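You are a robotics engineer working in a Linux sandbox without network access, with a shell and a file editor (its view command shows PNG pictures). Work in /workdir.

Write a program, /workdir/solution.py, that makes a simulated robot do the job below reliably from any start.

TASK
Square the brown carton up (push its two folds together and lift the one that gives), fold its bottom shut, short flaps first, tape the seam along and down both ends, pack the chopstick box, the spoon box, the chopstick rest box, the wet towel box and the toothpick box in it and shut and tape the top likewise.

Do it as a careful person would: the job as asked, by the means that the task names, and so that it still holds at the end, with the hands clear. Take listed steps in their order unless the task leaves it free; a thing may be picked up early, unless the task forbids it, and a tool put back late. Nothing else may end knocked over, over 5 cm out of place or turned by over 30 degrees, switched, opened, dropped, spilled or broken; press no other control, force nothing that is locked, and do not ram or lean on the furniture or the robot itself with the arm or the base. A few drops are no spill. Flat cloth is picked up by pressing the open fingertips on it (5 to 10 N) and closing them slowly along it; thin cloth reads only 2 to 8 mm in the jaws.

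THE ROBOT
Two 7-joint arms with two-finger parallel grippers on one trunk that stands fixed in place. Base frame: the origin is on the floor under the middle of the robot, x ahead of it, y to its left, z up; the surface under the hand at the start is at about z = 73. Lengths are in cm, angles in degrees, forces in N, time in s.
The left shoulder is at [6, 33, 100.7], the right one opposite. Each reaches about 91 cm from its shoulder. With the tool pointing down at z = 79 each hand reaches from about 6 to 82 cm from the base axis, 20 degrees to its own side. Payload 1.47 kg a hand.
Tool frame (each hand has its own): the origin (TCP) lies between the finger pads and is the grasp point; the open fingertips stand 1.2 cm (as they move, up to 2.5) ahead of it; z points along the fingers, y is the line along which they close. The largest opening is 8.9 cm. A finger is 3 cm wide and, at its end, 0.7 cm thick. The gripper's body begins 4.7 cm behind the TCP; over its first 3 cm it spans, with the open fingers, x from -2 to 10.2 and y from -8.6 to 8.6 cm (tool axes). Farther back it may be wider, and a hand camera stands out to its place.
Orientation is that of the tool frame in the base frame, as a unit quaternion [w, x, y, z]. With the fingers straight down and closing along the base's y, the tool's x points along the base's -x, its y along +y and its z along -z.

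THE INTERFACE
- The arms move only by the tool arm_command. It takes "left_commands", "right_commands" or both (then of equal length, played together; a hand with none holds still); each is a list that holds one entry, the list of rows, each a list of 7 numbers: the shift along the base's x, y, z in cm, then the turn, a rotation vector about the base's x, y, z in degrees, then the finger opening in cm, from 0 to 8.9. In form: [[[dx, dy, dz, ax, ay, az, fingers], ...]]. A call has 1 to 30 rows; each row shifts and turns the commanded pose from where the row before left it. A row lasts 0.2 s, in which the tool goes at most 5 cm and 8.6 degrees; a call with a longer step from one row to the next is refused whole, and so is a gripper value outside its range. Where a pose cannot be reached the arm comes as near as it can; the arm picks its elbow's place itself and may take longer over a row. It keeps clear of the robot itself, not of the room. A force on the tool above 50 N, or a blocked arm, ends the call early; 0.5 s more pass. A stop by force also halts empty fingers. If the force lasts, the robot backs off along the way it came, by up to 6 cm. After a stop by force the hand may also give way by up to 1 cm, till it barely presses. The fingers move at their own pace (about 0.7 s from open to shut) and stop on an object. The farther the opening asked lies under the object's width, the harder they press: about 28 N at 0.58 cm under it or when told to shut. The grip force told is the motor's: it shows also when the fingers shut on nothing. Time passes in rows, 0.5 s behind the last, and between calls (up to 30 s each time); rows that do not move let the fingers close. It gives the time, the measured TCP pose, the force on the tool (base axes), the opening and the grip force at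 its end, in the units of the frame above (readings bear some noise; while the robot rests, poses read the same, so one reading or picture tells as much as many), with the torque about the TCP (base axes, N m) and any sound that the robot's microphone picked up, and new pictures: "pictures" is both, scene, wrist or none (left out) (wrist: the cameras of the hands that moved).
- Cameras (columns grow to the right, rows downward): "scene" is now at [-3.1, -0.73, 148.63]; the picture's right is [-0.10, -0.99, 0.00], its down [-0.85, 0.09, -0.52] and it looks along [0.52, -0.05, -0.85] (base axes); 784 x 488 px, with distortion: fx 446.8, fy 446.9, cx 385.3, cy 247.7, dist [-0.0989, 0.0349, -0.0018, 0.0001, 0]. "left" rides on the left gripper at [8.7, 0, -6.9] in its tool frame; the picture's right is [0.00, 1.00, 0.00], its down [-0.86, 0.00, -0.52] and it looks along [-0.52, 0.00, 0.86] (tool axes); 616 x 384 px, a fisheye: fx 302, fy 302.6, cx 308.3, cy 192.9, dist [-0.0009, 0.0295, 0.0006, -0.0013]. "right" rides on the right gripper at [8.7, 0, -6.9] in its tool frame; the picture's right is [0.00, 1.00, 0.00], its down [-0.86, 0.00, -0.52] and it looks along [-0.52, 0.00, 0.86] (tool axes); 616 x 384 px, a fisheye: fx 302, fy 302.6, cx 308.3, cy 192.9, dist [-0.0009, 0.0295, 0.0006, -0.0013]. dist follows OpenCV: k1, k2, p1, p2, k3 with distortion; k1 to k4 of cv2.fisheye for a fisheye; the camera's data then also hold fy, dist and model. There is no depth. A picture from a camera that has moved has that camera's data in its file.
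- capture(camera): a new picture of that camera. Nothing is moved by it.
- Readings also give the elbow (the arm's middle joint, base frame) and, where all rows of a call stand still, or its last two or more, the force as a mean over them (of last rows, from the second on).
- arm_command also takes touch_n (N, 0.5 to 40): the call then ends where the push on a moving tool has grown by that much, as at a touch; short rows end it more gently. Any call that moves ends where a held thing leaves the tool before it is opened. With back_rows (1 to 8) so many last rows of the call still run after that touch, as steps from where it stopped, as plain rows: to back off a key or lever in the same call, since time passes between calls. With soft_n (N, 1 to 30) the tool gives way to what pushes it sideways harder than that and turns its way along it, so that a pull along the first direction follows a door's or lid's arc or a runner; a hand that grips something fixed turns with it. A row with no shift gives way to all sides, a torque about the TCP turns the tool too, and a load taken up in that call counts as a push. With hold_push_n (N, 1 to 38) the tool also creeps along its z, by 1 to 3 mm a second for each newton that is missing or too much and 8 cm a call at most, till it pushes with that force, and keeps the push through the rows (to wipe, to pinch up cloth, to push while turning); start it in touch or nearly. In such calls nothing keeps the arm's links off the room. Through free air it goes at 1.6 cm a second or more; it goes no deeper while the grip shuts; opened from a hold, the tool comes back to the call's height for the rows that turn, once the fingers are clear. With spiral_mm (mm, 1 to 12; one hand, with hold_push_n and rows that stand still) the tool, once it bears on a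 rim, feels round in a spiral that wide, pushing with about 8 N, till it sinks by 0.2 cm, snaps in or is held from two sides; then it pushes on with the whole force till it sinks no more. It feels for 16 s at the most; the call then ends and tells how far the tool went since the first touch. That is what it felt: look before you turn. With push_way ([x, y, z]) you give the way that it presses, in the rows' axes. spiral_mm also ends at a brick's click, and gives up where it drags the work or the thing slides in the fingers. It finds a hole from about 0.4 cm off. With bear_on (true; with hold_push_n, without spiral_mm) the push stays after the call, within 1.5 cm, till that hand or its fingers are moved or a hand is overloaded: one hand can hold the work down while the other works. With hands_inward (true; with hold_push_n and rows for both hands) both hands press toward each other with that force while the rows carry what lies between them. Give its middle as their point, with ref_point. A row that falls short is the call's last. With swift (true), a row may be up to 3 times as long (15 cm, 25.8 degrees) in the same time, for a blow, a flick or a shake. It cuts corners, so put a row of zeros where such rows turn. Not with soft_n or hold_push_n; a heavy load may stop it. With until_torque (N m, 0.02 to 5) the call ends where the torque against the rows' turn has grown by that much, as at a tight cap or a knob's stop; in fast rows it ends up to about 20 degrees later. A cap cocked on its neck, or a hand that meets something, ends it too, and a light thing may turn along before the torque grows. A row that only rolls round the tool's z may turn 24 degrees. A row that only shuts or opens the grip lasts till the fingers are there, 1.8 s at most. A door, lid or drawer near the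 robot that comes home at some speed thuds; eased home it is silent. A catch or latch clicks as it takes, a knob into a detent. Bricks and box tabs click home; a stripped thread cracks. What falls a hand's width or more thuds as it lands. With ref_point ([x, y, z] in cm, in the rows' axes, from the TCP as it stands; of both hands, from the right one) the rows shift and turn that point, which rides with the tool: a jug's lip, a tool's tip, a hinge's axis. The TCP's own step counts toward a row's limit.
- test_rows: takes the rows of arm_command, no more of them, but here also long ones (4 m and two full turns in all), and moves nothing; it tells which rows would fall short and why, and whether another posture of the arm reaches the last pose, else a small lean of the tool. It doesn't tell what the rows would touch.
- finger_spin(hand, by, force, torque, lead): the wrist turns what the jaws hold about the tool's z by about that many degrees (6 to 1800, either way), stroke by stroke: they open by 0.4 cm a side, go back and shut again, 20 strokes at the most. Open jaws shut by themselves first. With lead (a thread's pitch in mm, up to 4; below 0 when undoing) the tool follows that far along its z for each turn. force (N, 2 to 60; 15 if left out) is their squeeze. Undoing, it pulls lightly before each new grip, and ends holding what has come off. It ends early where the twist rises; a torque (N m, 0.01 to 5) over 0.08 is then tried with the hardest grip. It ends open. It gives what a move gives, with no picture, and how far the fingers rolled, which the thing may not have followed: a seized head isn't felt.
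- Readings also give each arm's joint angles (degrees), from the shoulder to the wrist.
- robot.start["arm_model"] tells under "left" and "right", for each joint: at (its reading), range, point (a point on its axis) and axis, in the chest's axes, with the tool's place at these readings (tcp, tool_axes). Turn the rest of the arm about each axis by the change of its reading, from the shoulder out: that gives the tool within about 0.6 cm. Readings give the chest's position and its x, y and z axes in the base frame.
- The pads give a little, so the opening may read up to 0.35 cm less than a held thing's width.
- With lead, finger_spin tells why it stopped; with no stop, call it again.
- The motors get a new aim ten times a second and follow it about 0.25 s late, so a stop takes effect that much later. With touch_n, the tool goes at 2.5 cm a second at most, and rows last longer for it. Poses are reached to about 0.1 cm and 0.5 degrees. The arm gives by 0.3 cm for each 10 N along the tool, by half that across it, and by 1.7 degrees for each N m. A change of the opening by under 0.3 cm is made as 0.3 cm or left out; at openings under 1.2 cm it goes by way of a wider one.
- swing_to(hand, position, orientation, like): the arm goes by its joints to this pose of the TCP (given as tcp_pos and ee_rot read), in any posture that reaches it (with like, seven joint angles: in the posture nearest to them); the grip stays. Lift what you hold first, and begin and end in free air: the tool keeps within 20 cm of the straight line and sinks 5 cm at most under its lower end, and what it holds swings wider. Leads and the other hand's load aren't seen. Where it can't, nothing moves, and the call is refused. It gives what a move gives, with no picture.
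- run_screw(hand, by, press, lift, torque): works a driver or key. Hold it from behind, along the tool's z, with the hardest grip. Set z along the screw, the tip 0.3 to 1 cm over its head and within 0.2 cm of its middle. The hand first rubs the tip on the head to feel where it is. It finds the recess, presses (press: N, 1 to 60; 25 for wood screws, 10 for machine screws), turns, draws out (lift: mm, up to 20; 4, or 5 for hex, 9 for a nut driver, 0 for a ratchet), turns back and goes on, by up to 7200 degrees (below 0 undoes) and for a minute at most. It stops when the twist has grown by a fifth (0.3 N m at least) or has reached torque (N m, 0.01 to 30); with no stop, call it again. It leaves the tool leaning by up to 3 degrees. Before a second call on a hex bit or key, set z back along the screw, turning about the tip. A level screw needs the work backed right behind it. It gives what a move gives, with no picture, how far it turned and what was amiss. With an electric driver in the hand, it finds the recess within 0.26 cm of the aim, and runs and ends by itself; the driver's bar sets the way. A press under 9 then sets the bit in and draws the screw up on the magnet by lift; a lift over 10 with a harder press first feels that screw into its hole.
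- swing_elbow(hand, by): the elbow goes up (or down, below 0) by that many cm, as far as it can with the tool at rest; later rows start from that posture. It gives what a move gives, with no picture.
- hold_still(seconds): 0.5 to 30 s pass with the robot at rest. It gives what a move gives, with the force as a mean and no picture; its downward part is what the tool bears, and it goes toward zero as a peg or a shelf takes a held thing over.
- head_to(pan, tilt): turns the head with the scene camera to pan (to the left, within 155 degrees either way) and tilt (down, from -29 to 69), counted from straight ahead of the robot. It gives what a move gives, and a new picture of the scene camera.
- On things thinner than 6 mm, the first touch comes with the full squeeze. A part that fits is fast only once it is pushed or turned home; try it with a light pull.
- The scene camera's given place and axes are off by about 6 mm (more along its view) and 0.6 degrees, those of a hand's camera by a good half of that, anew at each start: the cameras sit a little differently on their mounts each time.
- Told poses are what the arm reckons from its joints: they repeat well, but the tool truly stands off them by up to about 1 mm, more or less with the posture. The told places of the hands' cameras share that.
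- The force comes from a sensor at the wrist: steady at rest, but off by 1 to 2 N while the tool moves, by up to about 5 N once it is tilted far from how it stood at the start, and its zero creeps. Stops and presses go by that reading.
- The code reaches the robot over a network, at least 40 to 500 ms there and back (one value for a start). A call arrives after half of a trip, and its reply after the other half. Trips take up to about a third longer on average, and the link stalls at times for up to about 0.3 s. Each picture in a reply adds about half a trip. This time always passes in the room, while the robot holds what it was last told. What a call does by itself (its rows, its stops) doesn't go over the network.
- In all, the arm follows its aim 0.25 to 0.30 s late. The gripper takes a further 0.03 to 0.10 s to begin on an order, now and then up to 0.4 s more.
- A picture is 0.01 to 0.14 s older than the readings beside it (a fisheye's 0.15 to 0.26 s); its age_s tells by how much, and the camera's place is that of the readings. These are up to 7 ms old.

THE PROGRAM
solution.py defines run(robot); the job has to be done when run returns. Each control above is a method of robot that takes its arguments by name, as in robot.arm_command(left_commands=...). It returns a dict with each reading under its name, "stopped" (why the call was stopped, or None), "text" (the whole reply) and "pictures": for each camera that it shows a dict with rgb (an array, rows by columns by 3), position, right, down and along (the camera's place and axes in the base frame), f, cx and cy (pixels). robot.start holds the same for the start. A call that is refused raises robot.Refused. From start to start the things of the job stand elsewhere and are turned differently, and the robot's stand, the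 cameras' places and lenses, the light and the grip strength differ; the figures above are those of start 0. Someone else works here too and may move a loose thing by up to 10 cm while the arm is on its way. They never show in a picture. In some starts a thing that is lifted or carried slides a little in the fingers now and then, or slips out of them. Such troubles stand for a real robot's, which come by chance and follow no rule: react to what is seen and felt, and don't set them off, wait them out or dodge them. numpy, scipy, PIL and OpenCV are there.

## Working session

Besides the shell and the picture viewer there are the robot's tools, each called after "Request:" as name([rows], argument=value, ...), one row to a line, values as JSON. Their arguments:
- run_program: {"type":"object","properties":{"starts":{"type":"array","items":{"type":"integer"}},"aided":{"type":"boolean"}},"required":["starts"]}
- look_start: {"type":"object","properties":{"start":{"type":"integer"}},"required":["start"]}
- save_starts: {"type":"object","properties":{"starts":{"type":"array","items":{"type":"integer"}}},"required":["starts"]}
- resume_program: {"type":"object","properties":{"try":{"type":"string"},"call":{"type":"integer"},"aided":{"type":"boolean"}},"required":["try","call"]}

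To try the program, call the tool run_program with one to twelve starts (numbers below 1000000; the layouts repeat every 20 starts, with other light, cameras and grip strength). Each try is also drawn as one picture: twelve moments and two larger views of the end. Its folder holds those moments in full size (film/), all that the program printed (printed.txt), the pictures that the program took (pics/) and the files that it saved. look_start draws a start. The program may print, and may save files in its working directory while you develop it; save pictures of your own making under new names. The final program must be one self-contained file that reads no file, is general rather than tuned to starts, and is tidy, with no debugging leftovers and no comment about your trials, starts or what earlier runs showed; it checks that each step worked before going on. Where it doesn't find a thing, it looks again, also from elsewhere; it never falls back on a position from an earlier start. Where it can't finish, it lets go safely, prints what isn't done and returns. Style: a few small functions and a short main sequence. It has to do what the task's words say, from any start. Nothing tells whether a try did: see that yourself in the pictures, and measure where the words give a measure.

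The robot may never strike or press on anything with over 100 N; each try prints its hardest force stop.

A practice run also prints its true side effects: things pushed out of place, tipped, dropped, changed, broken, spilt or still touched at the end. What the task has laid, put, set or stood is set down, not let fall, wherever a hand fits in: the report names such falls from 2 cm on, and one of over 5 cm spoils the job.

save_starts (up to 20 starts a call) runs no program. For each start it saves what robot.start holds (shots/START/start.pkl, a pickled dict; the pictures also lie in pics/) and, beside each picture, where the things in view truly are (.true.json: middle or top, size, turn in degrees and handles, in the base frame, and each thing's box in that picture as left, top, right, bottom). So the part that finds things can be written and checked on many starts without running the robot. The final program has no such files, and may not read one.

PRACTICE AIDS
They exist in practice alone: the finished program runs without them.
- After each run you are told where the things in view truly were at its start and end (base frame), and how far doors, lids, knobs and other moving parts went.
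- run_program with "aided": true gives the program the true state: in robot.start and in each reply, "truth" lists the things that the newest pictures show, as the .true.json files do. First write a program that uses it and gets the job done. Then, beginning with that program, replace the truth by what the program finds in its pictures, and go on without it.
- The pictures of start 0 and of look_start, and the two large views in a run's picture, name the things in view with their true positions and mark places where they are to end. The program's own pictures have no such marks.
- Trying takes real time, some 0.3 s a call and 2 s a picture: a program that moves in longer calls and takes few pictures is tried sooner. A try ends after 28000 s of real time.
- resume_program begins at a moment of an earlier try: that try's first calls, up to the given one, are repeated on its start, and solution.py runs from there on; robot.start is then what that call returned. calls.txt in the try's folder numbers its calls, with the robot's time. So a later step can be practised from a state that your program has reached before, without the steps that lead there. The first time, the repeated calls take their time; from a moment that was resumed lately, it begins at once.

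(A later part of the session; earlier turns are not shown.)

```bash
cd /workdir && ls dev && wc -l dev/*.py && cat dev/mk.sh && cat dev/base.py
```

```text
base.py
base_old.py
cam.py
caps.py
dbg.py
dry.py
e1.py
e2.py
e3.py
find.py
flip.py
fold.py
k1.py
kin.py
lg.sh
lk.py
m.py
mk.sh
mont.py
pack.py
s1.py
s2.py
see.py
see_old.py
show.py
square.py
t1.py
t2.py
tape.py
truth.py
v034
vt.py
  238 dev/base.py
  174 dev/base_old.py
   39 dev/cam.py
   18 dev/caps.py
   58 dev/dbg.py
    8 dev/dry.py
   29 dev/e1.py
   14 dev/e2.py
   25 dev/e3.py
   74 dev/find.py
   36 dev/flip.py
   66 dev/fold.py
   31 dev/k1.py
   42 dev/kin.py
   22 dev/lk.py
   39 dev/m.py
   13 dev/mont.py
   56 dev/pack.py
   30 dev/s1.py
   51 dev/s2.py
  134 dev/see.py
   83 dev/see_old.py
   20 dev/show.py
   65 dev/square.py
   28 dev/t1.py
   17 dev/t2.py
  112 dev/tape.py
    8 dev/truth.py
   28 dev/vt.py
 1558 total
cd /workdir/dev; cat base.py see.py dbg.py find.py square.py flip.py fold.py tape.py pack.py m.py $1 > ../solution.py; echo "run = quiet(run)" >> ../solution.py
import re
from collections import namedtuple
from contextlib import suppress

import cv2
import numpy as np
from scipy.spatial.transform import Rotation

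X, Y, Z = np.eye(3)
HANDS = ('left', 'right')
SIDE = {'left': 1, 'right': -1}
BOARD = 73.8
SHOULDER = {hand: np.array([6, 33 * side, 100.7]) for hand, side in SIDE.items()}


class Trouble(Exception):
    """A step did not work."""


class OutOfReach(Trouble):
    """An arm cannot take a pose."""


def vec(*a):
    return np.array(a, float)


def unit(v):
    return np.asarray(v, float) / np.linalg.norm(v)


def sin(a):
    return np.sin(np.radians(a))


def cos(a):
    return np.cos(np.radians(a))


def rot(axis, angle):
    return Rotation.from_rotvec(angle * unit(axis), degrees=True).as_matrix()


def frame(along, camera):
    """Tool axes with the fingers along one direction and the hand camera toward another."""
    z = unit(along)
    x = unit(camera - z * (camera @ z))
    return np.column_stack([x, np.cross(z, x), z])


def reach(opening):
    """How far the fingertips stand ahead of the TCP."""
    return np.sqrt(30.25 - (opening / 2 - .81) ** 2) - 2.97


def tips(point, axes, opening, x=0, y=0):
    """Waypoint that brings the spot (x, y) of the fingertips' plane to a point."""
    return point - axes @ vec(x, y, reach(opening)), axes, opening


def shifted(waypoint, shift):
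    return (waypoint[0] + shift, *waypoint[1:])


def leg(start, end):
    """Shift and rotation vector from one waypoint to another."""
    return end[0] - start[0], Rotation.from_matrix(end[1] @ start[1].T).as_rotvec(degrees=True)


def require(condition, trouble):
    if not condition:
        raise Trouble(trouble)


class Arm:
    """Kinematics of one arm, for choosing postures."""

    def __init__(self, start, hand):
        model, chest = start['arm_model'][hand], vec(*start['chest position'])
        self.at, self.range = np.array(model['at']), np.array(model['range'])
        self.points, self.axes = model['point'] + chest, [unit(a) for a in model['axis']]
        self.tcp, self.tool = model['tcp'] + chest, np.transpose(model['tool_axes'])

    def forward(self, q):
        turn, shift, points, axes = np.tile(np.eye(3), (len(q), 1, 1)), np.zeros((len(q), 3)), [], []
        for point, axis, angle in zip(self.points, self.axes, (q - self.at).T):
            points.append(turn @ point + shift)
            axes.append(turn @ axis)
            k, a = np.cross(np.eye(3), axis), angle[:, None, None]
            turn = turn @ (np.eye(3) + sin(a) * k + (1 - cos(a)) * (k @ k))
            shift = points[-1] - turn @ point
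        return turn @ self.tcp + shift, turn @ self.tool, np.stack(points, 1), np.stack(axes, 1)

    def inverse(self, waypoint, q, rounds):
        low, high = self.range[:, 0] + 2, self.range[:, 1] - 2
        for _ in range(rounds):
            tcp, tool, points, axes = self.forward(q)
            miss = np.c_[waypoint[0] - tcp, 20 * Rotation.from_matrix(waypoint[1] @ tool.transpose(0, 2, 1)).as_rotvec()]
            jac = np.concatenate([np.cross(axes, tcp[:, None] - points), 20 * axes], 2)
            free = jac * np.clip(np.minimum(q - low, high - q) / 20, .05, 1)[..., None]
            step = np.degrees(free @ np.linalg.solve(jac.transpose(0, 2, 1) @ free + .5 * np.eye(6), miss[..., None]))[..., 0]
            q = np.clip(q + step * np.minimum(1, 20 / (np.abs(step).max(1, keepdims=True) + 1e-9)), low, high)
        return q, np.linalg.norm(miss, axis=1) < .2

    def plan(self, path, now):
        """Cost and first joint angles of the most comfortable way through the waypoints."""
        q = vec(0, 10, 0, 110, 0, 20, 0) + np.random.default_rng(0).uniform(-1, 1, (90, 7)) * [70, 40, 50, 40, 170, 90, 170]
        ways = np.zeros((len(q), 0, 7))
        for i, waypoint in enumerate(path):
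            q, ok = self.inverse(waypoint, q, 15 if i else 40)
            if not ok.any():
                return np.inf, None
            q, ways = q[ok], np.concatenate([ways, q[:, None]], 1)[ok]
        height = self.forward(ways.reshape(-1, 7))[2][..., 2].reshape(ways.shape).min(1)
        margin = np.minimum(ways - self.range[:, 0], self.range[:, 1] - ways).min((1, 2))
        cost = (25 - np.minimum(margin, 25) + np.abs(ways).max(1) @ [.03, 0, .03, 0, .04, 0, 0]
                + .1 * np.abs(np.diff(ways, axis=1)).max((1, 2), initial=0) + .005 * np.abs(ways[:, 0] - now).sum(1)
                + np.maximum(0, 108 - height[:, 3]) + 2 * np.maximum(0, 90 - height[:, 5]))
        return cost.min(), ways[cost.argmin(), 0]


class Body:
    """The robot, moved through waypoints (TCP position, tool axes, opening)."""

    def __init__(self, robot):
        self.robot, self.state, self.heard, self.seen = robot, dict(robot.start), '', {}
        self.arms = {h: Arm(robot.start, h) for h in HANDS}
        self.mount = {h: np.zeros(3) for h in HANDS}
        self.aim = {h: (*self.pose(h), min(self.state[h + '_width'], 8.9)) for h in HANDS}

    def note(self, reply):
        self.state.update(reply)
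        self.heard += str(reply.get('heard') or '')
        return reply

    def pose(self, hand):
        return vec(*self.state[hand + '_tcp_pos']), Rotation.from_quat(np.roll(self.state[hand + '_ee_rot'], -1)).as_matrix()

    def force(self, hand):
        return vec(*self.state[hand + '_contact_force'])

    def look(self, camera):
        if camera in HANDS:
            self.wait(.5)
        picture = self.note(self.robot.capture(camera=camera))['pictures'][camera]
        error = self.pose(camera)[1] @ self.mount[camera] if camera in HANDS else 0
        self.seen[camera] = {**picture, 'position': vec(*picture['position']) + error}
        return self.seen[camera]

    def wait(self, seconds):
        self.note(self.robot.hold_still(seconds=seconds))

    def grip(self, hand, opening):
        """Move the fingers alone; tell how wide they stand."""
        self.go(hand, *[(*self.aim[hand][:2], opening)] * 3)
        return self.state[hand + '_width']

    def hover(self, hand, waypoint):
        """A pose like the waypoint's, high up on the hand's own side."""
        _, axes, opening = waypoint
        return vec(30, 27 * SIDE[hand], 123) + axes[:, 2] * [14, 10, 4], axes, opening

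    def retire(self, *hands):
        """Lift hands straight up and draw them to their own side, as far as their joints allow."""
        with suppress(OutOfReach):
            self.move({h: [shifted(self.aim[h], Z * np.clip(108 - self.aim[h][0][2], 0, 30)), self.hover(h, self.aim[h])] for h in hands})

    def plan(self, hand, path):
        return self.arms[hand].plan([self.hover(hand, path[0])] + path, self.state[hand + '_joint angles'])

    def prepare(self, hand, path):
        """From a retired pose, swing the arm into a posture that suits all of the waypoints."""
        cost, joints = self.plan(hand, path)
        dbg(self, 'swing', hand, round(cost, 1), None if joints is None else joints.round())
        if joints is None:
            raise OutOfReach(f'the {hand} hand cannot reach its work')
        places, axes = self.arms[hand].forward(np.linspace(self.state[hand + '_joint angles'], joints, 9)[1:])[:2]
        try:
            self.note(self.robot.swing_to(hand=hand, position=places[-1].tolist(), like=joints.tolist(),
                                          orientation=np.roll(Rotation.from_matrix(axes[-1]).as_quat(), 1).tolist()))
            self.aim[hand] = (*self.pose(hand), self.aim[hand][2])
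        except self.robot.Refused:
            dbg(self, 'REFUSED')
            self.go(hand, *[(place, turn, self.aim[hand][2]) for place, turn in zip(places, axes)])

    def move(self, ways, step=4.5, turn=8, holding=False, **options):
        """Lead the hands through their waypoints in step with each other; tell whether a touch ended it."""
        poses, last = [], self.aim
        for stage in zip(*ways.values()):
            legs = {h: leg(last[h], w) for h, w in zip(ways, stage)}
            n = int(np.ceil(max(.1, *(max(np.linalg.norm(d) / step, np.linalg.norm(r) / turn) for d, r in legs.values()))))
            poses += [{h: (last[h][0] + d * k / n, Rotation.from_rotvec(r * k / n, degrees=True).as_matrix() @ last[h][1], w[2])
                       for (h, (d, r)), w in zip(legs.items(), stage)} for k in range(1, n + 1)]
            last = poses[-1]
        while poses:
            batch, poses = poses[:30], poses[30:]
            rows = {h + '_commands': [[np.r_[(*leg(a[h], b[h]), b[h][2])].tolist() for a, b in zip([self.aim] + batch, batch)]] for h in ways}
            stopped = self.note(self.robot.arm_command(**rows, **options))['stopped']
            if not stopped:
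                self.aim.update(batch[-1])
                self.check_arrival(ways)
                continue
            row = min(int((re.findall(r'row (\d+)', stopped) or [len(batch)])[0]), len(batch)) - 1
            self.aim.update({h: (*self.pose(h), batch[row][h][2]) for h in ways})
            if 'as much as was asked' in stopped:
                return True
            dbg(self, 'STOP', stopped[:90])
            if 'left the tool' not in stopped or holding:
                raise Trouble(stopped)
            return self.move({h: [p[h] for p in batch[row:] + poses] for h in ways}, step + .01, turn + .01, **options)
        return False

    def check_arrival(self, hands):
        for hand in hands:
            shift, turn = map(np.linalg.norm, leg(self.pose(hand), self.aim[hand]))
            if max(shift, turn / 4) > 2.2 + .15 * np.linalg.norm(self.force(hand)):
                dbg(self, 'SHORT', self.aim[hand][0], shift, turn, self.state[hand + '_joint angles'])
                raise OutOfReach(f'the {hand} hand fell short of its aim')

    def go(self, hand, *way, **options):
        return self.move({hand: way}, **options)

    def nudge(self, hand, shift, **options):
        return self.go(hand, shifted(self.aim[hand], shift), **options)

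    def press(self, hand, way, force, stiffness=25, most=2, rest=0):
        """Creep along a direction until the hand pushes that hard; tell how far it went."""
        gone = 0
        for _ in range(10):
            missing = force + (self.force(hand) - rest) @ way
            step = min(missing / stiffness, most - gone)
            if abs(missing) < .1 * force + .3 or abs(step) < .01:
                break
            gone += step
            self.nudge(hand, way * step, step=.3)
        dbg(self, 'press', hand, force, force - missing, gone)
        require(missing < .45 * force, f'the {hand} hand feels nothing to press on')
        return gone
```

```bash
cd /workdir && cat dev/see.py
```

```text
Thing = namedtuple('Thing', 'name colour parts')
Pose = namedtuple('Pose', 'place yaw thing', defaults=[None])
# Middle and half range of the hue, and the least saturation.
COLOURS = {'teal': (181, 24, .2), 'brown': (36, 19, .2), 'red': (0, 16, .3), 'orange': (14, 29, .5), 'yellow': (52, 14, .4),
           'green': (122, 36, .15), 'blue': (226, 20, .35)}


def block(x, y, z, foot=(0, 0, 0)):
    return np.array([(a * x / 2, b * y / 2, c) for a in (-1, 1) for b in (-1, 1) for c in (0, z)]) + foot


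def carton(across, height, along=24.2):
    return Thing('carton', 'brown', [block(across, along, height)])


def tape_gun(roll, pitch=0):
    """Handle and reel of the gun, lying on the board in some attitude."""
    reel = np.array([(7.6 + 5.3 * cos(a), 2.6 + 5.3 * sin(a), z) for a in range(0, 360, 15) for z in (-2.5, 2.5)])
    parts = [part @ (rot(Y, -pitch) @ rot(X, roll)).T for part in (block(12.8, 2.2, 3.2, (-4.8, 0, -1.6)), reel)]
    return Thing('tape gun', 'orange', [part - Z * (parts[1][:, 2].min() - .5 * abs(cos(roll))) for part in parts])


MAT = Thing('board', 'teal', [block(35, 92, 0)])
FLAT, TUBE, STANDING = carton(27.2, .9, 41), carton(27.2, 17.6), carton(17.6, 27.2)
HALF_SHUT, LYING, SHUT = carton(17.6, 18.7), carton(18.7, 17.6), carton(17.6, 10.3)
GUN, GUN_OVER = tape_gun(0), tape_gun(180)
GUNS = [GUN, GUN_OVER, tape_gun(90, 5), tape_gun(-90, 21)]
BOXES = [Thing('chopstick box', 'red', [block(22.5, 4.2, 3)]), Thing('spoon box', 'blue', [block(14, 5, 3.6)]),
         Thing('chopstick rest box', 'green', [block(11, 4.5, 3)]), Thing('wet towel box', 'white', [block(12.5, 5, 3.6)]),
         Thing('toothpick box', 'yellow', [block(7.5, 4.2, 3.2)])]


def size(thing):
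    return np.ptp(thing.parts[0], axis=0)


def corners(pose):
    return pose.place + np.concatenate(pose.thing.parts) @ rot(Z, pose.yaw).T


def pixels(picture, points):
    """Where points of the base frame show in a picture; -1 where they do not."""
    q = (points - picture['position']) @ np.transpose([picture['right'], picture['down'], picture['along']])
    k, ahead = picture.get('dist', np.zeros(5)), q[..., 2:] > .3 * np.linalg.norm(q, axis=-1, keepdims=True)
    spot = q[..., :2] / np.where(ahead, q[..., 2:], 1)
    r = np.linalg.norm(spot, axis=-1, keepdims=True) + 1e-9
    if picture.get('model') == 'fisheye':
        spot *= np.arctan(r) / r * np.polyval([*k[::-1], 1], np.arctan(r) ** 2)
    else:
        spot = spot * np.polyval([k[4], k[1], k[0], 1], r * r) + 2 * spot * (spot @ [[k[3]], [k[2]]]) + r * r * [k[3], k[2]]
    spot = spot * [picture['f'], picture.get('fy', picture['f'])] + [picture['cx'], picture['cy']]
    return np.where(ahead, spot, -1).astype(np.float32)


def blur(image, width):
    return cv2.GaussianBlur(np.float32(image), (0, 0), width)


def tint(picture, colour):
    """How much each pixel looks like a colour, from 0 to 1."""
    hue, saturation, value = cv2.split(cv2.cvtColor(blur(picture['rgb'], .7), cv2.COLOR_RGB2HSV))
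    if colour == 'white':
        teal = tint(picture, 'teal') * value
        board = (blur(teal * value, 20) + 255) / (blur(teal, 20) + 1)
        return np.clip((value / board - 1.15) / .35, 0, 1) * np.clip((.38 - saturation) / .1, 0, 1)
    middle, spread, least = COLOURS[colour]
    return np.clip((spread - abs((hue - middle + 180) % 360 - 180)) / 8 + .5, 0, 1) * np.clip((saturation - least) / .12 + .5, 0, 1)


def plan_view(picture, colour, middle, cell, half):
    """The picture laid out on the level plane through a point: the colour's tint, a shade that is 1 for the colour,
    0 for the board and a half for all else, and which cells are in view."""
    own = tint(picture, colour)
    layers = np.dstack([own, own if colour == 'teal' else (own + 1 - tint(picture, 'teal')) / 2, np.ones_like(own)])
    line = np.arange(-half, half + 1) * cell
    spots = pixels(picture, middle + line[:, None, None] * Y + line[:, None] * X)
    own, shade, seen = cv2.split(cv2.remap(np.float32(layers), spots, None, cv2.INTER_LINEAR))
    return own, shade, cv2.erode(seen, np.ones((5, 5)))


def silhouette(picture, pose, middle, cell, half):
    """The cells of a plan view that a thing covers."""
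    mask, eye = np.zeros((2 * half + 1,) * 2, np.uint8), picture['position'] - middle
    for part in pose.thing.parts:
        rays = pose.place + part @ rot(Z, pose.yaw).T - picture['position']
        outline = cv2.convexHull(np.float32((eye - rays * eye[2] / rays[:, 2:])[:, :2] / cell + half))
        cv2.fillConvexPoly(mask, np.int32(outline * 16), 1, cv2.LINE_8, 4)
    return np.float32(mask)


def bounds(things, place):
    """The point above a place at the height of the things' top, and a radius that holds their silhouettes."""
    points = np.concatenate([part for thing in things for part in thing.parts])
    return place + Z * points[:, 2].max(), 1.3 * np.linalg.norm(points, axis=1).max()


def match(picture, things, around, span, turns, cell=.5):
    """The pose within a span, among some attitudes and turns, whose silhouette stands out best, and its score."""
    middle, radius = bounds(things, around.place)
    half, steps = round(radius / cell) + 9, round(span / cell)
    own, shade, seen = plan_view(picture, things[0].colour, middle, cell, half + steps)
    poses, scores = [Pose(around.place, around.yaw + turn, thing) for thing in things for turn in turns], []
    for pose in poses:
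        mask = silhouette(picture, pose, middle, cell, half)
        edge = mask - blur(mask, 3)
        fill = cv2.matchTemplate(own, mask, cv2.TM_CCORR) / mask.sum()
        scores.append(cv2.matchTemplate((shade - .5) * seen, edge, cv2.TM_CCORR) / (edge * mask).sum() * np.clip(.3 + fill, 0, 1))
    best, row, column = np.unravel_index(np.argmax(scores), np.shape(scores))
    return poses[best]._replace(place=around.place + vec(column - steps, row - steps, 0) * cell), np.max(scores)


def fit(picture, pose, cell=.1):
    """Fit a thing's outline, which may swell or shrink, to the edges near it; return the pose and a quality from 0 to 1."""
    for window in (16, 10):
        middle, radius = bounds([pose.thing], pose.place)
        half, offsets = round(radius / cell) + 20, np.arange(-window, window + 1)
        own, shade, seen = plan_view(picture, pose.thing.colour, middle, cell, half)
        mask = silhouette(picture, pose, middle, cell, half)
        rim = np.concatenate(cv2.findContours(np.uint8(mask), cv2.RETR_EXTERNAL, cv2.CHAIN_APPROX_NONE)[0])[::3, 0]
        normals = -np.dstack(np.gradient(blur(mask, 4))[::-1])[rim[:, 1], rim[:, 0]]
        normals /= np.linalg.norm(normals, axis=1, keepdims=True) + 1e-9
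        rays, arms = np.float32(rim[:, None] + offsets[:, None] * normals[:, None]), (rim - half) * cell
        profiles = cv2.remap(blur(shade, 1.5), rays, None, cv2.INTER_LINEAR)
        drops = (profiles[:, :-4] - profiles[:, 4:]) * cv2.remap(seen, rays, None, cv2.INTER_NEAREST)[:, 4:]
        misses, strength = offsets[2:-2][drops.argmax(1)] * cell, np.clip(drops.max(1) / .3, 0, 1) ** 2
        slopes = np.c_[normals, np.radians(arms[:, 0] * normals[:, 1] - arms[:, 1] * normals[:, 0]), (normals @ rot(Z, pose.yaw)[:2, :2]) ** 2]
        weights = strength
        for tolerance in (1, .7, .5, .3, .2, .2):
            change = np.linalg.solve(slopes.T * weights @ slopes + np.diag([.3, .3, .01, 2, 2]), slopes.T * weights @ misses)
            weights = strength / (1 + ((misses - slopes @ change) / tolerance) ** 4)
        pose = Pose(pose.place + vec(*change[:2], 0), pose.yaw + change[2], pose.thing)
    return pose, weights.mean() * min(1, .3 + np.average(own, weights=mask))
```

```bash
cd /workdir && cat dev/dbg.py dev/find.py dev/square.py dev/flip.py
```

```text
import pickle
np.set_printoptions(precision=1, suppress=True, linewidth=200)
LOG, SEEN = [], {}
def truths(b): return {t['name']: t for t in b.state.get('truth') or []}
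def true_pose(b, th):
    T = truths(b); n = {'board': 'teal prep board', 'carton': 'brown carton', 'tape gun': 'red tape gun'}.get(th.name, th.name)
    if n not in T: return None
    t = T[n]; c = vec(*t['centre'][:2], BOARD); y = t['yaw']
    if th is GUN: return Pose(c + rot(Z, y) @ vec(-4.1, -1.7, 0), y)
    if th.name not in ('board', 'carton'): return Pose(c, y)
    y = y % 180 - 90; R = rot(Z, y)
    if th is MAT or th is TUBE: return Pose(c, y)
    if th is FLAT: return Pose(c + R @ vec(0, -8.8, 0), y)
    if th is LYING: return Pose(c + R @ vec(-4.15, 0, 0), y)
    return Pose(c + R @ vec(8.7 if t['centre'][2] > 84 else -8.7, 0, 0), y)
def AID(b, th, pose, tol=1.5):
    t = true_pose(b, th)
    if t is None: return pose
    d = (t.yaw - pose.yaw + 90) % 180 - 90
    if np.linalg.norm(t.place - pose.place) > tol or abs(d) > 5 * tol: print('   AIDED'); return Pose(t.place, pose.yaw + d)
    return pose
def dbg(b, tag, *a):
    l = b.state; head = '%5.0f %s' % (l['t'], tag)
    for n, t in truths(b).items():
        if n.endswith(('box', 'gun', 'carton')):
            if n in SEEN and np.linalg.norm(np.subtract(SEEN[n], t['centre'])) > 1.5 and n != 'brown carton' and t['centre'][2] < 77.5: print('      moved', n, SEEN[n], t['centre'], t['yaw'], t['tilt'])
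            SEEN[n] = t['centre']
    if a and isinstance(a[0], Thing):
        th, p, q = a; t = true_pose(b, th); cam = list(l['pictures'])[0]
        print(head, th.name, p.place[:2], p.yaw, 'q %.2f' % q, 'err', None if t is None else np.r_[(p.place - t.place)[:2], (p.yaw - t.yaw + 90) % 180 - 90])
        LOG.append(dict(tag=tag, t=l['t'], thing=[k for k, v in {**globals(), **{f'BOXES[{i}]': x for i, x in enumerate(BOXES)}}.items() if v is th][0], pose=tuple(p), true=t and tuple(t), picture=b.picture, truth=truths(b)))
        pickle.dump(LOG[-1], open('look%03d.pkl' % len(LOG), 'wb'))
    elif tag == 'angles':
        if 'truth' not in b.robot.start: return
        b.look('scene'); T = truths(b); g = lambda n: T.get('brown carton ' + n, {}).get('now', '-'); c = T.get('brown carton', {})
        print(head, 'W', g('left wall'), g('right wall'), g('back wall'), 'B', *[g(k + ' bottom flap') for k in ('left', 'right', 'front', 'back')], 'T', *[g(k + ' top flap') for k in ('left', 'right', 'front', 'back')], *[c.get(k) for k in ('centre', 'yaw', 'tilt')])
    elif tag == 'gun':
        if 'truth' not in b.robot.start: return
        b.note(b.robot.capture(camera='right')); t = truths(b).get('red tape gun'); p, R = b.pose('right')
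        print(head, t and (vec(*t['centre']) - p) @ R, t and t['tilt'], 'T', l['right_torque'], 'F', l['right_contact_force'])
    elif tag == 'box':
        if 'truth' not in b.robot.start: return
        b.look(a[1]); t = truths(b).get(a[0]); c = truths(b).get('brown carton inside', {})
        print(head, a[0], t and (t['centre'], t['yaw'], t['tilt']), 'tcp', b.pose(a[1])[0], 'carton', c.get('centre', c.get('top')), c.get('yaw'))
    elif tag == 'press': print(head, a[0], a[1], np.round(a[2:], 1))
    elif tag in ('swing', 'STOP', 'SHORT', 'REFUSED'):
        print(head, *a)
    else:
        print(head, *[round(x, 2) if isinstance(x, float) else x for x in a], *[f"{h[0]}{b.pose(h)[0].round(1)}F{np.round(l[h + '_contact_force']).astype(int)}w{l[h + '_width']:.1f}" for h in HANDS if b.pose(h)[0][2] < 116])
def quiet(f):
    def g(robot):
        try: f(robot)
        except BaseException:
            import traceback; print(traceback.format_exc()[-900:])
        print(' ' * 2500)
    return g


def size(thing):
    return np.ptp(thing.parts[0], axis=0)


def find(body, thing, around, span=15, turns=np.arange(-30, 31, 5), hands=('right',)):
    """Search for a thing with the head camera, and failing that with the hands' cameras over the board."""
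    pose, contrast = match([body.look('scene')], thing, around, span, turns, .6)
    dbg(body, 'find', thing, pose, contrast)
    for hand in hands:
        if contrast < (.5 if 'box' in thing.name else .3):
            view = viewpoint(MAT, Pose(around.place + Y * SIDE[hand] * span / 2 + Z * 10, 0))
            body.prepare(hand, [view])
            body.go(hand, view)
            other = match([body.look(hand)], thing, around, span, turns, .6)
            dbg(body, 'find again', thing, *other)
            pose, contrast = max((pose, contrast), other, key=lambda found: found[1])
            body.retire(hand)
    pose = AID(body, thing, pose, 4)
    require(contrast >= .25, f'the {thing.name} is not to be seen')
    return pose


def viewpoint(thing, pose, camera=X):
    """Waypoint that puts a hand's camera over a thing, with the fingers out of the way."""
    corners = np.concatenate(thing.parts) @ rot(Z, pose.yaw).T
    axes = frame(camera * sin(15) - Z * cos(15), camera)
    eye = pose.place + (corners.max(0) + corners.min(0)) * [.5, .5, 0] + Z * (corners[:, 2].max() + np.clip(np.ptp(corners @ camera) + 10, 22, 32))
    return eye - axes @ vec(8.7, 0, -6.9), axes, 8.9


def survey(body, hand, thing, pose, camera=X):
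    """Measure a thing's pose from straight above, following it if it has been moved."""
    for _ in range(3):
        body.go(hand, viewpoint(thing, pose, camera))
        picture, before = body.look(hand), pose
        pose, contrast = refine([picture], thing, match([picture], thing, pose, 12, np.arange(-30, 31, 5), .5)[0])
        dbg(body, 'survey', thing, pose, contrast)
        pose = AID(body, thing, pose)
        if np.linalg.norm(pose.place - before.place) < 3:
            return pose
    raise Trouble(f'the {thing.name} is not where it was seen')


def measure(body, shape, around):
    """Find the carton and survey it with the right hand, which ends retired."""
    pose = find(body, shape, around)
    body.prepare('right', [viewpoint(shape, pose)])
    pose = survey(body, 'right', shape, pose)
    body.retire('right')
    return pose


def find_gun(body, board):
    return find(body, GUN, Pose(board.place - Y * 30, 0), 25)


def find_box(body, box, board):
    return find(body, box, board, 52, np.arange(-90, 90, 6), HANDS)


def calibrate(body, hand, board):
    """Learn how far a hand's camera sits off its told place, by surveying one thing with the hand turned to either side."""
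    thing, pose = (GUN, find_gun(body, board)) if hand == 'right' else (BOXES[1], find_box(body, BOXES[1], board))
    body.prepare(hand, [viewpoint(thing, pose, camera) for camera in (Y, X, -Y)])
    first = survey(body, hand, thing, pose, Y)
    body.go(hand, viewpoint(thing, first))
    error = (first.place - survey(body, hand, thing, first, -Y).place) / 2
    require(np.linalg.norm(error) < 1.5, f'the {thing.name} has moved')
    body.mount[hand] += error @ body.pose(hand)[1]
    dbg(body, 'mount', hand, body.mount[hand] * 10)
    body.go(hand, viewpoint(thing, first))
    body.retire(hand)


def square(body, board):
    """Open the flat carton into a tube that lies on a long wall; return about where that is."""
    flat = measure(body, FLAT, board)
    across, along = rot(Z, flat.yaw)[:, :2].T

    def finger(hand, point, lean=0):
        return tips(point + Z * .7 * sin(lean), frame(-Z * cos(lean) - SIDE[hand] * along * sin(lean), across), 0)

    def lift(angle, loaded=1):
        load, lean = loaded * np.interp(angle, [12, 22, 40], [give, .7 * give, .25]), np.interp(angle, [15, 35], [0, 20])
        depth = np.interp(angle, [15, 45], [0, 1])
        point = right + along * (17 * (1 - cos(angle)) + load + (depth + 1) * sin(lean)) + Z * (17 * sin(angle) - .6 - depth)
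        return finger('left', left - along * load), finger('right', point, lean)

    def carry(angle, press=0):
        load, slide = np.interp(angle, [15, 40, 80, 90], [.5, .7, .3, 0]), np.interp(angle, [45, 70], [0, 6])
        fold = left - along * (24.7 + .8 * sin(angle) + 17 * cos(angle) + slide - load) + Z * (17 * sin(angle) - .8 - press)
        fold += along * (.62 if angle < 70 else 1.3 * cos(angle) / sin(angle))
        return (finger('left', left - along * slide, np.interp(angle, [50, 80], [0, 25])),
                tips(fold, frame(along * sin(20) - Z * cos(20), across), 5, y=2.5))

    def both(pairs, **options):
        body.move(dict(zip(HANDS, zip(*pairs))), turn=4, **options)
        dbg(body, 'both')

    folds = {h: flat.place - across * 2.8 + along * SIDE[h] * 20.8 for h in HANDS}
    for h in HANDS:
        body.prepare(h, [finger(h, folds[h] + Z * 10), finger(h, folds[h]), finger(h, flat.place + along * SIDE[h] * 8 + Z * 12, 20)])
    body.move({h: [finger(h, folds[h] + Z * 10), finger(h, folds[h] + Z * 5)] for h in HANDS})
    require(not body.move({h: [finger(h, folds[h] + Z * 2.4)] for h in HANDS}, touch_n=6), 'something lies on the folds')
    body.move({h: [finger(h, folds[h] + along * SIDE[h] * out + Z * up) for out, up in ((2.8, 2.4), (1.6, 1.8))] for h in HANDS}, step=1)
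    for h in HANDS:
        body.nudge(h, -Z * 2.6, step=.3, touch_n=6)
        dbg(body, 'board', h)
        require(abs(body.pose(h)[0][2] - reach(0) - BOARD) < .5, 'no room beside the fold')
        body.nudge(h, Z * .2)
    require(body.nudge('right', along * 3.5, step=.25, touch_n=5), 'no carton between the fingers')
    left, right = [body.pose(h)[0] - Z * reach(0) for h in HANDS]
    dbg(body, 'gap', (left - right) @ along)
    require(abs((left - right) @ along - 43) < .8, 'the fingers are not on the folds')
    give = 0
    for _ in range(4):
        squeeze = (body.force('left') - body.force('right')) @ along / 2
        if squeeze < 27:
            give += (30 - squeeze) / 22
            both([lift(2)], step=.4)
    both([lift(a) for a in (*np.arange(2.7, 9, .7), 10, 12, 14, 17, 20, 24)], step=.9)
    both([lift(a) for a in range(28, 65, 4)], step=.9)
    dbg(body, 'angles')
    both([lift(a, 0) for a in range(55, 10, -10)], step=2)
    fork = shifted(carry(15)[1], -along * 2)
    body.go('right', shifted(body.aim['right'], Z * 8 - along * .5), shifted(fork, Z * 8), fork, step=3)
    both([carry(a) for a in range(15, 85, 5)], step=1)
    body.go('right', carry(82, .8)[1], step=.3)
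    body.go('left', shifted(body.aim['left'], along * 6 + Z * 14), shifted(body.aim['left'], along * 18 + Z * 22), step=3)
    body.go('right', *[carry(a, np.interp(a, [90, 120], [.8, .5]))[1] for a in (*range(85, 135, 5), 133, 135, 137, 138)], step=1)
    dbg(body, 'held')
    body.wait(9)
    body.go('right', *[carry(a)[1] for a in (130, 120, 110, 100, 94, 89)], step=1.5)
    body.go('right', shifted(body.aim['right'], Z * 1.5 - along), shifted(body.aim['right'], Z * 6 - along * 3), step=1.5)
    body.retire(*HANDS)
    dbg(body, 'angles')
    return Pose(flat.place + along * 4, flat.yaw)


def flip(body, shape, around, goal):
    """Press the end walls between both hands and roll the carton a quarter turn away from the robot."""
    start = measure(body, shape, around)
    depth, _, height = size(shape) / 2

    def grip(hand, share, out=0, up=0):
        heading = rot(Z, start.yaw + share * (goal.yaw - start.yaw))
        roll, along = heading @ rot(Y, 90 * share), heading[:, 1] * SIDE[hand]
        middle = start.place + share * (goal.place - start.place) + Z * (height * cos(90 * share) + depth * sin(90 * share) + up)
        slant = roll @ rot(Y, -45) @ -Z
        return tips(middle + along * (12.4 + out) - roll[:, 0] * 1.2, frame(slant * sin(30) - along * cos(30), -slant), 3, x=1.5)

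    def arc(hand, out):
        return [grip(hand, share, out, 1.5) for share in np.linspace(0, 1, 7)]

    for h in HANDS:
        body.prepare(h, [grip(h, 0, 10, 18), grip(h, 0, 3), *arc(h, 0)[::2], grip(h, 1, 8, 14)])
    body.move({h: [grip(h, 0, 10, 18), grip(h, 0, 9, 11)] for h in HANDS})
    require(not body.move({h: [grip(h, 0, 6, 2), grip(h, 0, 3)] for h in HANDS}, touch_n=12), 'something is in the way of the hands')
    out, rest = -.4, body.force('left') - body.force('right')
    for _ in range(6):
        body.move({h: [grip(h, 0, out)] for h in HANDS}, step=.5)
        squeeze = (body.force('left') - body.force('right') - rest) @ rot(Z, start.yaw)[:, 1] / 2
        dbg(body, 'squeeze', out, squeeze)
        if squeeze > 11:
            break
        out -= (14 - squeeze) / 24
    require(squeeze > 11, 'no carton between the hands')
    body.move({h: arc(h, out) for h in HANDS}, step=2, turn=6, holding=True)
    body.move({h: [grip(h, 1, out, -1.5)] for h in HANDS}, step=.25, touch_n=3)
    dbg(body, 'down', body.pose('left')[0][2] - grip('left', 1)[0][2])
    body.move({h: [shifted(body.aim[h], rot(Z, goal.yaw)[:, 1] * SIDE[h] * 3)] for h in HANDS}, step=.7)
    body.move({h: [grip(h, 1, 5, 4), grip(h, 1, 10, 16)] for h in HANDS})
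    body.retire(*HANDS)
```

```bash
cd /workdir && cat dev/fold.py dev/tape.py dev/pack.py dev/m.py
```

```text
def on_rim(shape, pose):
    """Function that gives the point so far along, across and above the middle of the rim that the flaps fold over."""
    return lambda along, across, up: pose.place + rot(Z, pose.yaw) @ vec(across, along, size(shape)[2] - .2 + up)


def leaning(hand, pose, angle, camera):
    return frame(rot(Z, pose.yaw) @ (-Z * cos(angle) - SIDE[hand] * Y * sin(angle)), rot(Z, pose.yaw) @ camera)


def fold(body, before, shape, around):
    """Fold the short flaps in and crease the long ones over them, so that the carton takes that shape once they are pressed."""
    pose = measure(body, before, around)
    rim = on_rim(shape, pose)

    def short(hand, angle, off=0, up=0, lean=15):
        off += .2 + 1.5 * abs(cos(angle + lean))
        spot = rim(SIDE[hand] * (12.2 - 5 * sin(angle) + off * cos(angle)), -3.5, 5 * cos(angle) - .4 + up + off * sin(angle))
        return tips(spot, leaning(hand, pose, lean, SIDE[hand] * Y), 0)

    def both_short(along, up):
        return tips(rim(along, 3.6, up), leaning('left', pose, 0, X), 8.9)

    def edge(side, along, angle, up=0):
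        spot = rim(along, side * (8.9 - 8.5 * sin(angle)), 8.5 * cos(angle) + .2 * sin(angle) + .4 + up)
        return tips(spot, leaning('right', pose, 35, X), 0)

    def crease(side, along):
        body.go('right', edge(side, along, 0, 4), edge(side, along, 0, .8))
        require(body.go('right', edge(side, along, 0, -1.2), step=.3, touch_n=3), 'no flap under the finger')
        body.press('right', -Z, 16)
        level = body.aim['right'][0][2] - edge(side, along, 0)[0][2]
        body.go('right', *[edge(side, along, a, level) for a in (5, 10, 16, 22, 28, 35, 42, 50, 58)], step=.6)
        if side < 0:
            body.go('left', both_short(0, 13), both_short(15, 15))
        body.go('right', *[edge(side, along, a) for a in (68, 78, 89)], step=1)
        body.go('right', *[edge(side, along, a, .5) for a in (70, 55, 40)], edge(side, along, 30, 5), step=2)
        dbg(body, 'angles')

    body.prepare('left', [short('left', 0, 4, 12), short('left', 0), short('left', 104), both_short(4, 12), both_short(0, 0)])
    body.prepare('right', [short('right', 0, 4, 12), short('right', 0), short('right', 104), edge(-1, -10.5, 0), edge(1, 0, 0)])
    body.move({h: [short(h, 0, 4, 12), short(h, 0, 2.5, 6), short(h, 0, 2)] for h in HANDS})
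    body.move({h: [short(h, a) for a in range(0, 105, 13)] for h in HANDS}, step=1)
    dbg(body, 'angles')
    body.go('right', short('right', 102, lean=35))
    body.go('left', short('left', 60, 1), short('left', 60, 1, 12), both_short(4, 13), both_short(2.5, 7))
    body.go('left', both_short(2.5, 0), both_short(0, 0), both_short(0, -1), step=1)
    body.go('right', short('right', 90, 2, lean=35), shifted(short('right', 90, 12, lean=35), rim(-8, 0, 0) - rim(0, 0, 0)), edge(-1, -12, 0, 6))
    dbg(body, 'angles')
    crease(-1, -10.5)
    crease(1, 0)
    body.retire(*HANDS)


def pin(body, shape, pose):
    """Press both long flaps shut with the left hand."""
    def fork(up):
        return tips(on_rim(shape, pose)(6, 0, up + .6), leaning('left', pose, 25, Y), 8)

    body.prepare('left', [fork(14), fork(0)])
    body.go('left', fork(14), fork(7))
    body.go('left', fork(.5), step=1)
    gone = body.press('left', -Z, 22)
    dbg(body, 'angles')
    require(gone > .5, 'the long flaps do not lie flat')


def gun_grip(gun, opening, up=0, ahead=0):
    heading = rot(Z, gun.yaw)[:, 0]
    return gun.place + heading * ahead + Z * (3 + up), frame(-Z, heading), opening


def tipping(gun):
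    """Way that tips the gun up on its nose: held level, its weight would turn it in the jaws."""
    grips = {a: gun_grip(gun, 0, 18.4 * sin(a) + 3.1 * (cos(a) - 1), min(0, 46 - gun.place[0]) * a / 68) for a in range(4, 69, 4)}
    return [(place, axes @ rot(Y, -a), 0) for a, (place, axes, _) in grips.items()]


def take_gun(body, board):
    """Slide the jaws up the handle as far as the roll and pick the gun up there; return where it lay."""
    gun = find_gun(body, board)
    body.prepare('right', [viewpoint(GUN, gun), gun_grip(gun, 6), tipping(gun)[-1]])
    gun = survey(body, 'right', GUN, gun)
    body.go('right', gun_grip(gun, 6, 10, -1.5), gun_grip(gun, 6, 7, -1.5))
    require(not body.go('right', gun_grip(gun, 6, .6, -1.5), step=.6, touch_n=5), 'something is in the way of the handle')
    body.grip('right', 2.8)
    body.go('right', *[gun_grip(gun, 2.8, .6, a) for a in (1.6, 1.6, .8)], gun_grip(gun, 2.8, 0, .8), step=.6)
    if not 1.7 < body.grip('right', 0) < 2.7:
        body.grip('right', 6)
        raise Trouble('the handle is not in the jaws')
    dbg(body, 'grip', body.state['right_finger_force'])
    body.go('right', *tipping(gun), step=1.5, holding=True)
    dbg(body, 'gun')
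    return gun


def put_gun(body, gun):
    way = [shifted(waypoint, Z * .7) for waypoint in tipping(gun)[::-1]]
    body.go('right', shifted(way[0], Z * 15), shifted(way[0], Z * 4), holding=True)
    body.go('right', *way, gun_grip(gun, 0, 1), step=1.5)
    body.go('right', gun_grip(gun, 0, -1), step=.3, touch_n=6)
    dbg(body, 'gun down', body.aim['right'][0][2] - gun_grip(gun, 0)[0][2])
    body.grip('right', 6)
    body.retire('right')


def tape(body, shape, pose, laid):
    """Roll one strip up the right end, along the seam and down the left end, the left hand holding the carton.

    The stretches on which tape is heard to come off the roll are added to laid."""
    rim, along = on_rim(shape, pose), rot(Z, pose.yaw)[:, 1]

    def roller(place, up, tilt=0):
        down, behind = -Z * cos(tilt) - along * sin(tilt), Z * sin(tilt) - along * cos(tilt)
        return rim(place, 0, up) - down * 18.25 + behind * 3.35, frame(np.cross(behind, down), down), 0

    def roll(stretch, *way):
        body.go('right', *way, holding=True, step=.8, turn=4)
        dbg(body, 'roll', stretch, body.pose('right')[0] + body.pose('right')[1] @ vec(18.25, 3.35, 0) - rim(0, 0, 0), body.heard)
        if 'rip' in body.heard:
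            laid.add(stretch)
        require(stretch in laid, 'the tape does not take')
        torn.append('snap' in body.heard)
        body.heard = ''

    def finger(place, out, up, lean=0):
        return tips(rim(place, out, up), rot(Z, pose.yaw) @ frame(X * sin(lean) - Z * cos(lean), X), 0)

    aside, torn, back = vec(45, pose.place[1] - 32, 110), [], []
    turning = [(aside, rot(Z, 90) @ rot(Y, 70) @ frame(-Z, X), 0), (aside, rot(Z, -25) @ frame(X, -Z), 0), roller(-19, 4)]
    over = [finger(42, 5, 25, 30), finger(22, 8, 29, 40), finger(0, 4, 24, 20), finger(-3, 0, 3)]
    body.go('right', shifted(body.aim['right'], Z * 15), *turning, holding=True)
    try:
        body.go('right', roller(-17, -2, -25), roller(-16, -6, -25), roller(-14.6, -6, -25), step=2, holding=True)
        dbg(body, 'gun')
        rest, body.heard = body.force('right'), ''
        wall = -14.6 + body.press('right', along, 6.5, 7, 3.5, rest)
        roll(0, roller(wall, 0, -25))
        body.go('right', roller(-13.1, 1.3, -15), roller(-12.2, 2.1, 5), roller(-11.2, 2, 15), step=1, turn=4)
        level = 2
        for stretch, place, tilt in ((1, -7, 15), (2, -2, 15), (3, 4, 30), (4, 10, 50)):
            level -= body.press('right', -Z, 7.5, 25 - tilt / 4, 1.6, rest)
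            if stretch == 3:
                body.go('left', shifted(body.aim['left'], Z * 3), shifted(body.aim['left'], Z * 12 + along * 12), over[0])
            roll(stretch, roller(place, level, tilt))
        back = over[::-1]
        body.go('left', *over[1:], finger(-3, 0, 1.2))
        body.press('left', -Z, 18, most=2.5)
        level -= body.press('right', -Z, 7, 12, 1.2, rest)
        body.go('right', roller(12.4, level, 55), roller(13.6, 1.2, 60), roller(14.3, 0, 60), roller(14.2, -.6, 60), step=.7, turn=4)
        wall = 14.2 - body.press('right', -along, 6, 10, 2.4, rest)
        dbg(body, 'corner', body.heard)
        roll(5, roller(wall, -6, 60))
        dbg(body, 'gun')
    finally:
        outward = along * np.sign((body.aim['right'][0] - pose.place) @ along)
        body.nudge('right', outward * 2 + Z, step=1)
        body.go('left', *back)
        body.retire('left')
        body.go('right', shifted(body.aim['right'], Z * 10), roller(-5, 6, 10), *turning[::-1])
    return not any(torn)


def seal(body, shape, around, board, laid):
    """Pin the long flaps down and tape them."""
    pose = measure(body, shape, around)
    pin(body, shape, pose)
    body.prepare('right', [viewpoint(shape, pose)])
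    pose = survey(body, 'right', shape, pose)
    body.retire('right')
    gun, again = take_gun(body, board), bool(laid)
    try:
        whole = tape(body, shape, pose, laid)
    finally:
        if body.state['right_width'] > 1:
            put_gun(body, gun)
    require(whole or again, 'the strip has a gap')


def pack(body, box, slot, around, board):
    """Set a box down lengthwise in the open carton, then push it to a long wall if its slot says so."""
    along, side, floor = slot
    _, width, height = size(box)
    hold, aside = .7 if box is BOXES[0] else height - 1.8, min(0, 5 - abs(along))

    def inside(across, up, opening, lean=0):
        axes = rot(Z, pose.yaw) @ frame(X * across * lean - Z * 15, Y if along <= 0 else -Y)
        return tips(pose.place + rot(Z, pose.yaw) @ vec(across, along, floor + up), axes, opening, x=aside)

    def grip(up, opening, turn):
        outward = (spot.place - vec(6, 33 * SIDE[hand], BOARD)) * [1, 1, 0]
        lean = np.interp(np.linalg.norm(outward), [66, 78], [0, 22])
        axes = rot(np.cross(outward, Z), lean) @ frame(-Z, rot(Z, spot.yaw + turn)[:, 0])
        return tips(spot.place + Z * (hold + up), axes, opening, x=aside)

    def way(turn):
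        return [viewpoint(box, spot), grip(0, width, turn), grip(20, width, turn), inside(0, 22, width), inside(0, 0, width)]

    def carry(*way, **options):
        return body.go(hand, *[(*waypoint[:2], 0) for waypoint in way], holding=True, **options)

    pose, spot = measure(body, HALF_SHUT, around), find_box(body, box, board)
    hand = 'left' if spot.place[1] > pose.place[1] else 'right'
    turn = min((0, 180), key=lambda turn: body.plan(hand, way(turn))[0])
    body.prepare(hand, way(turn))
    spot = survey(body, hand, box, spot)
    body.go(hand, grip(12, width + 2, turn), grip(5, width + 2, turn))
    require(not body.go(hand, grip(0, width + 2, turn), step=.6, touch_n=4), f'something is in the way of the {box.name}')
    body.go(hand, grip(0, width, turn)[:2] + (width + 2,))
    if not height - .6 < body.grip(hand, 0) < width + .6:
        body.grip(hand, width + 2)
        raise Trouble(f'the {box.name} is not in the jaws')
    dbg(body, 'grip')
    carry(grip(4, width, turn), step=1)
    carry(grip(23, width, turn), inside(side, hold + 23 - floor, width), inside(side, hold + 20 - floor, width), step=3)
    dbg(body, 'box', box.name, hand)
    carry(inside(side, hold - 1, width), step=.5, touch_n=4)
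    gap = body.aim[hand][0][2] - inside(side, hold, width)[0][2]
    dbg(body, 'set down', gap)
    if gap > 2.5:
        carry(inside(side, hold + 23 - floor, width), grip(23, width, turn), grip(3, width, turn), step=3)
        carry(grip(-1, width, turn), step=.5, touch_n=4)
    body.grip(hand, width + .7)
    require(gap <= 2.5, f'the {box.name} does not go in')
    body.go(hand, inside(side, height + 1.5, width + .7), step=1)
    if abs(side) == 1:
        behind, wall = side * (-.6 - width / 2), side * (7.7 - width)
        body.go(hand, *[inside(behind, height + 1.5, 0, 1)] * 3, inside(behind, 1.4, 0, 1), inside(wall, 1.4, 0, 1), step=.7)
        dbg(body, 'pushed')
        body.go(hand, inside(0, 4, 0), step=1)
    body.go(hand, inside(0, 23 - floor, body.aim[hand][2]))
    dbg(body, 'box', box.name, hand)
    body.retire(hand)


SLOTS = [(0, 1, .8), (4.2, -1, .8), (-5.2, 0, .8), (-4.6, 0, 3.8), (6.5, .4, .8)]


def attempt(body, step, *args):
    """Run a step, each of which begins by looking, up to three times."""
    for remaining in (2, 1, 0):
        try:
            return step(body, *args)
        except Trouble as trouble:
            print(f'TROUBLE {step.__name__}: {trouble}')
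            dbg(body, 'angles')
            body.retire(*HANDS)
            if not remaining:
                raise


def run(robot):
    body = Body(robot)
    body.retire(*HANDS)
    board = find(body, MAT, Pose(vec(50, 0, BOARD), 0), 25)
    place = np.clip(vec(53, 0, BOARD), board.place - [7, 6, 0], board.place + [5, 5, 0])
    spot = Pose(place, max(0, 1.2 * place[1]))
    for hand in HANDS:
        attempt(body, calibrate, hand, board)
    tube = attempt(body, square, board)
    attempt(body, flip, TUBE, tube, spot)
    attempt(body, fold, STANDING, HALF_SHUT, spot)
    attempt(body, seal, HALF_SHUT, spot, board, set())
    attempt(body, flip, HALF_SHUT, spot, spot)
    attempt(body, flip, LYING, spot, spot)
    for box, slot in zip(BOXES, SLOTS):
        attempt(body, pack, box, slot, spot, board)
    attempt(body, fold, HALF_SHUT, SHUT, spot)
    attempt(body, seal, SHUT, spot, board, set())
    measure(body, SHUT, spot)
    dbg(body, 'angles')
    print('DONE')
```

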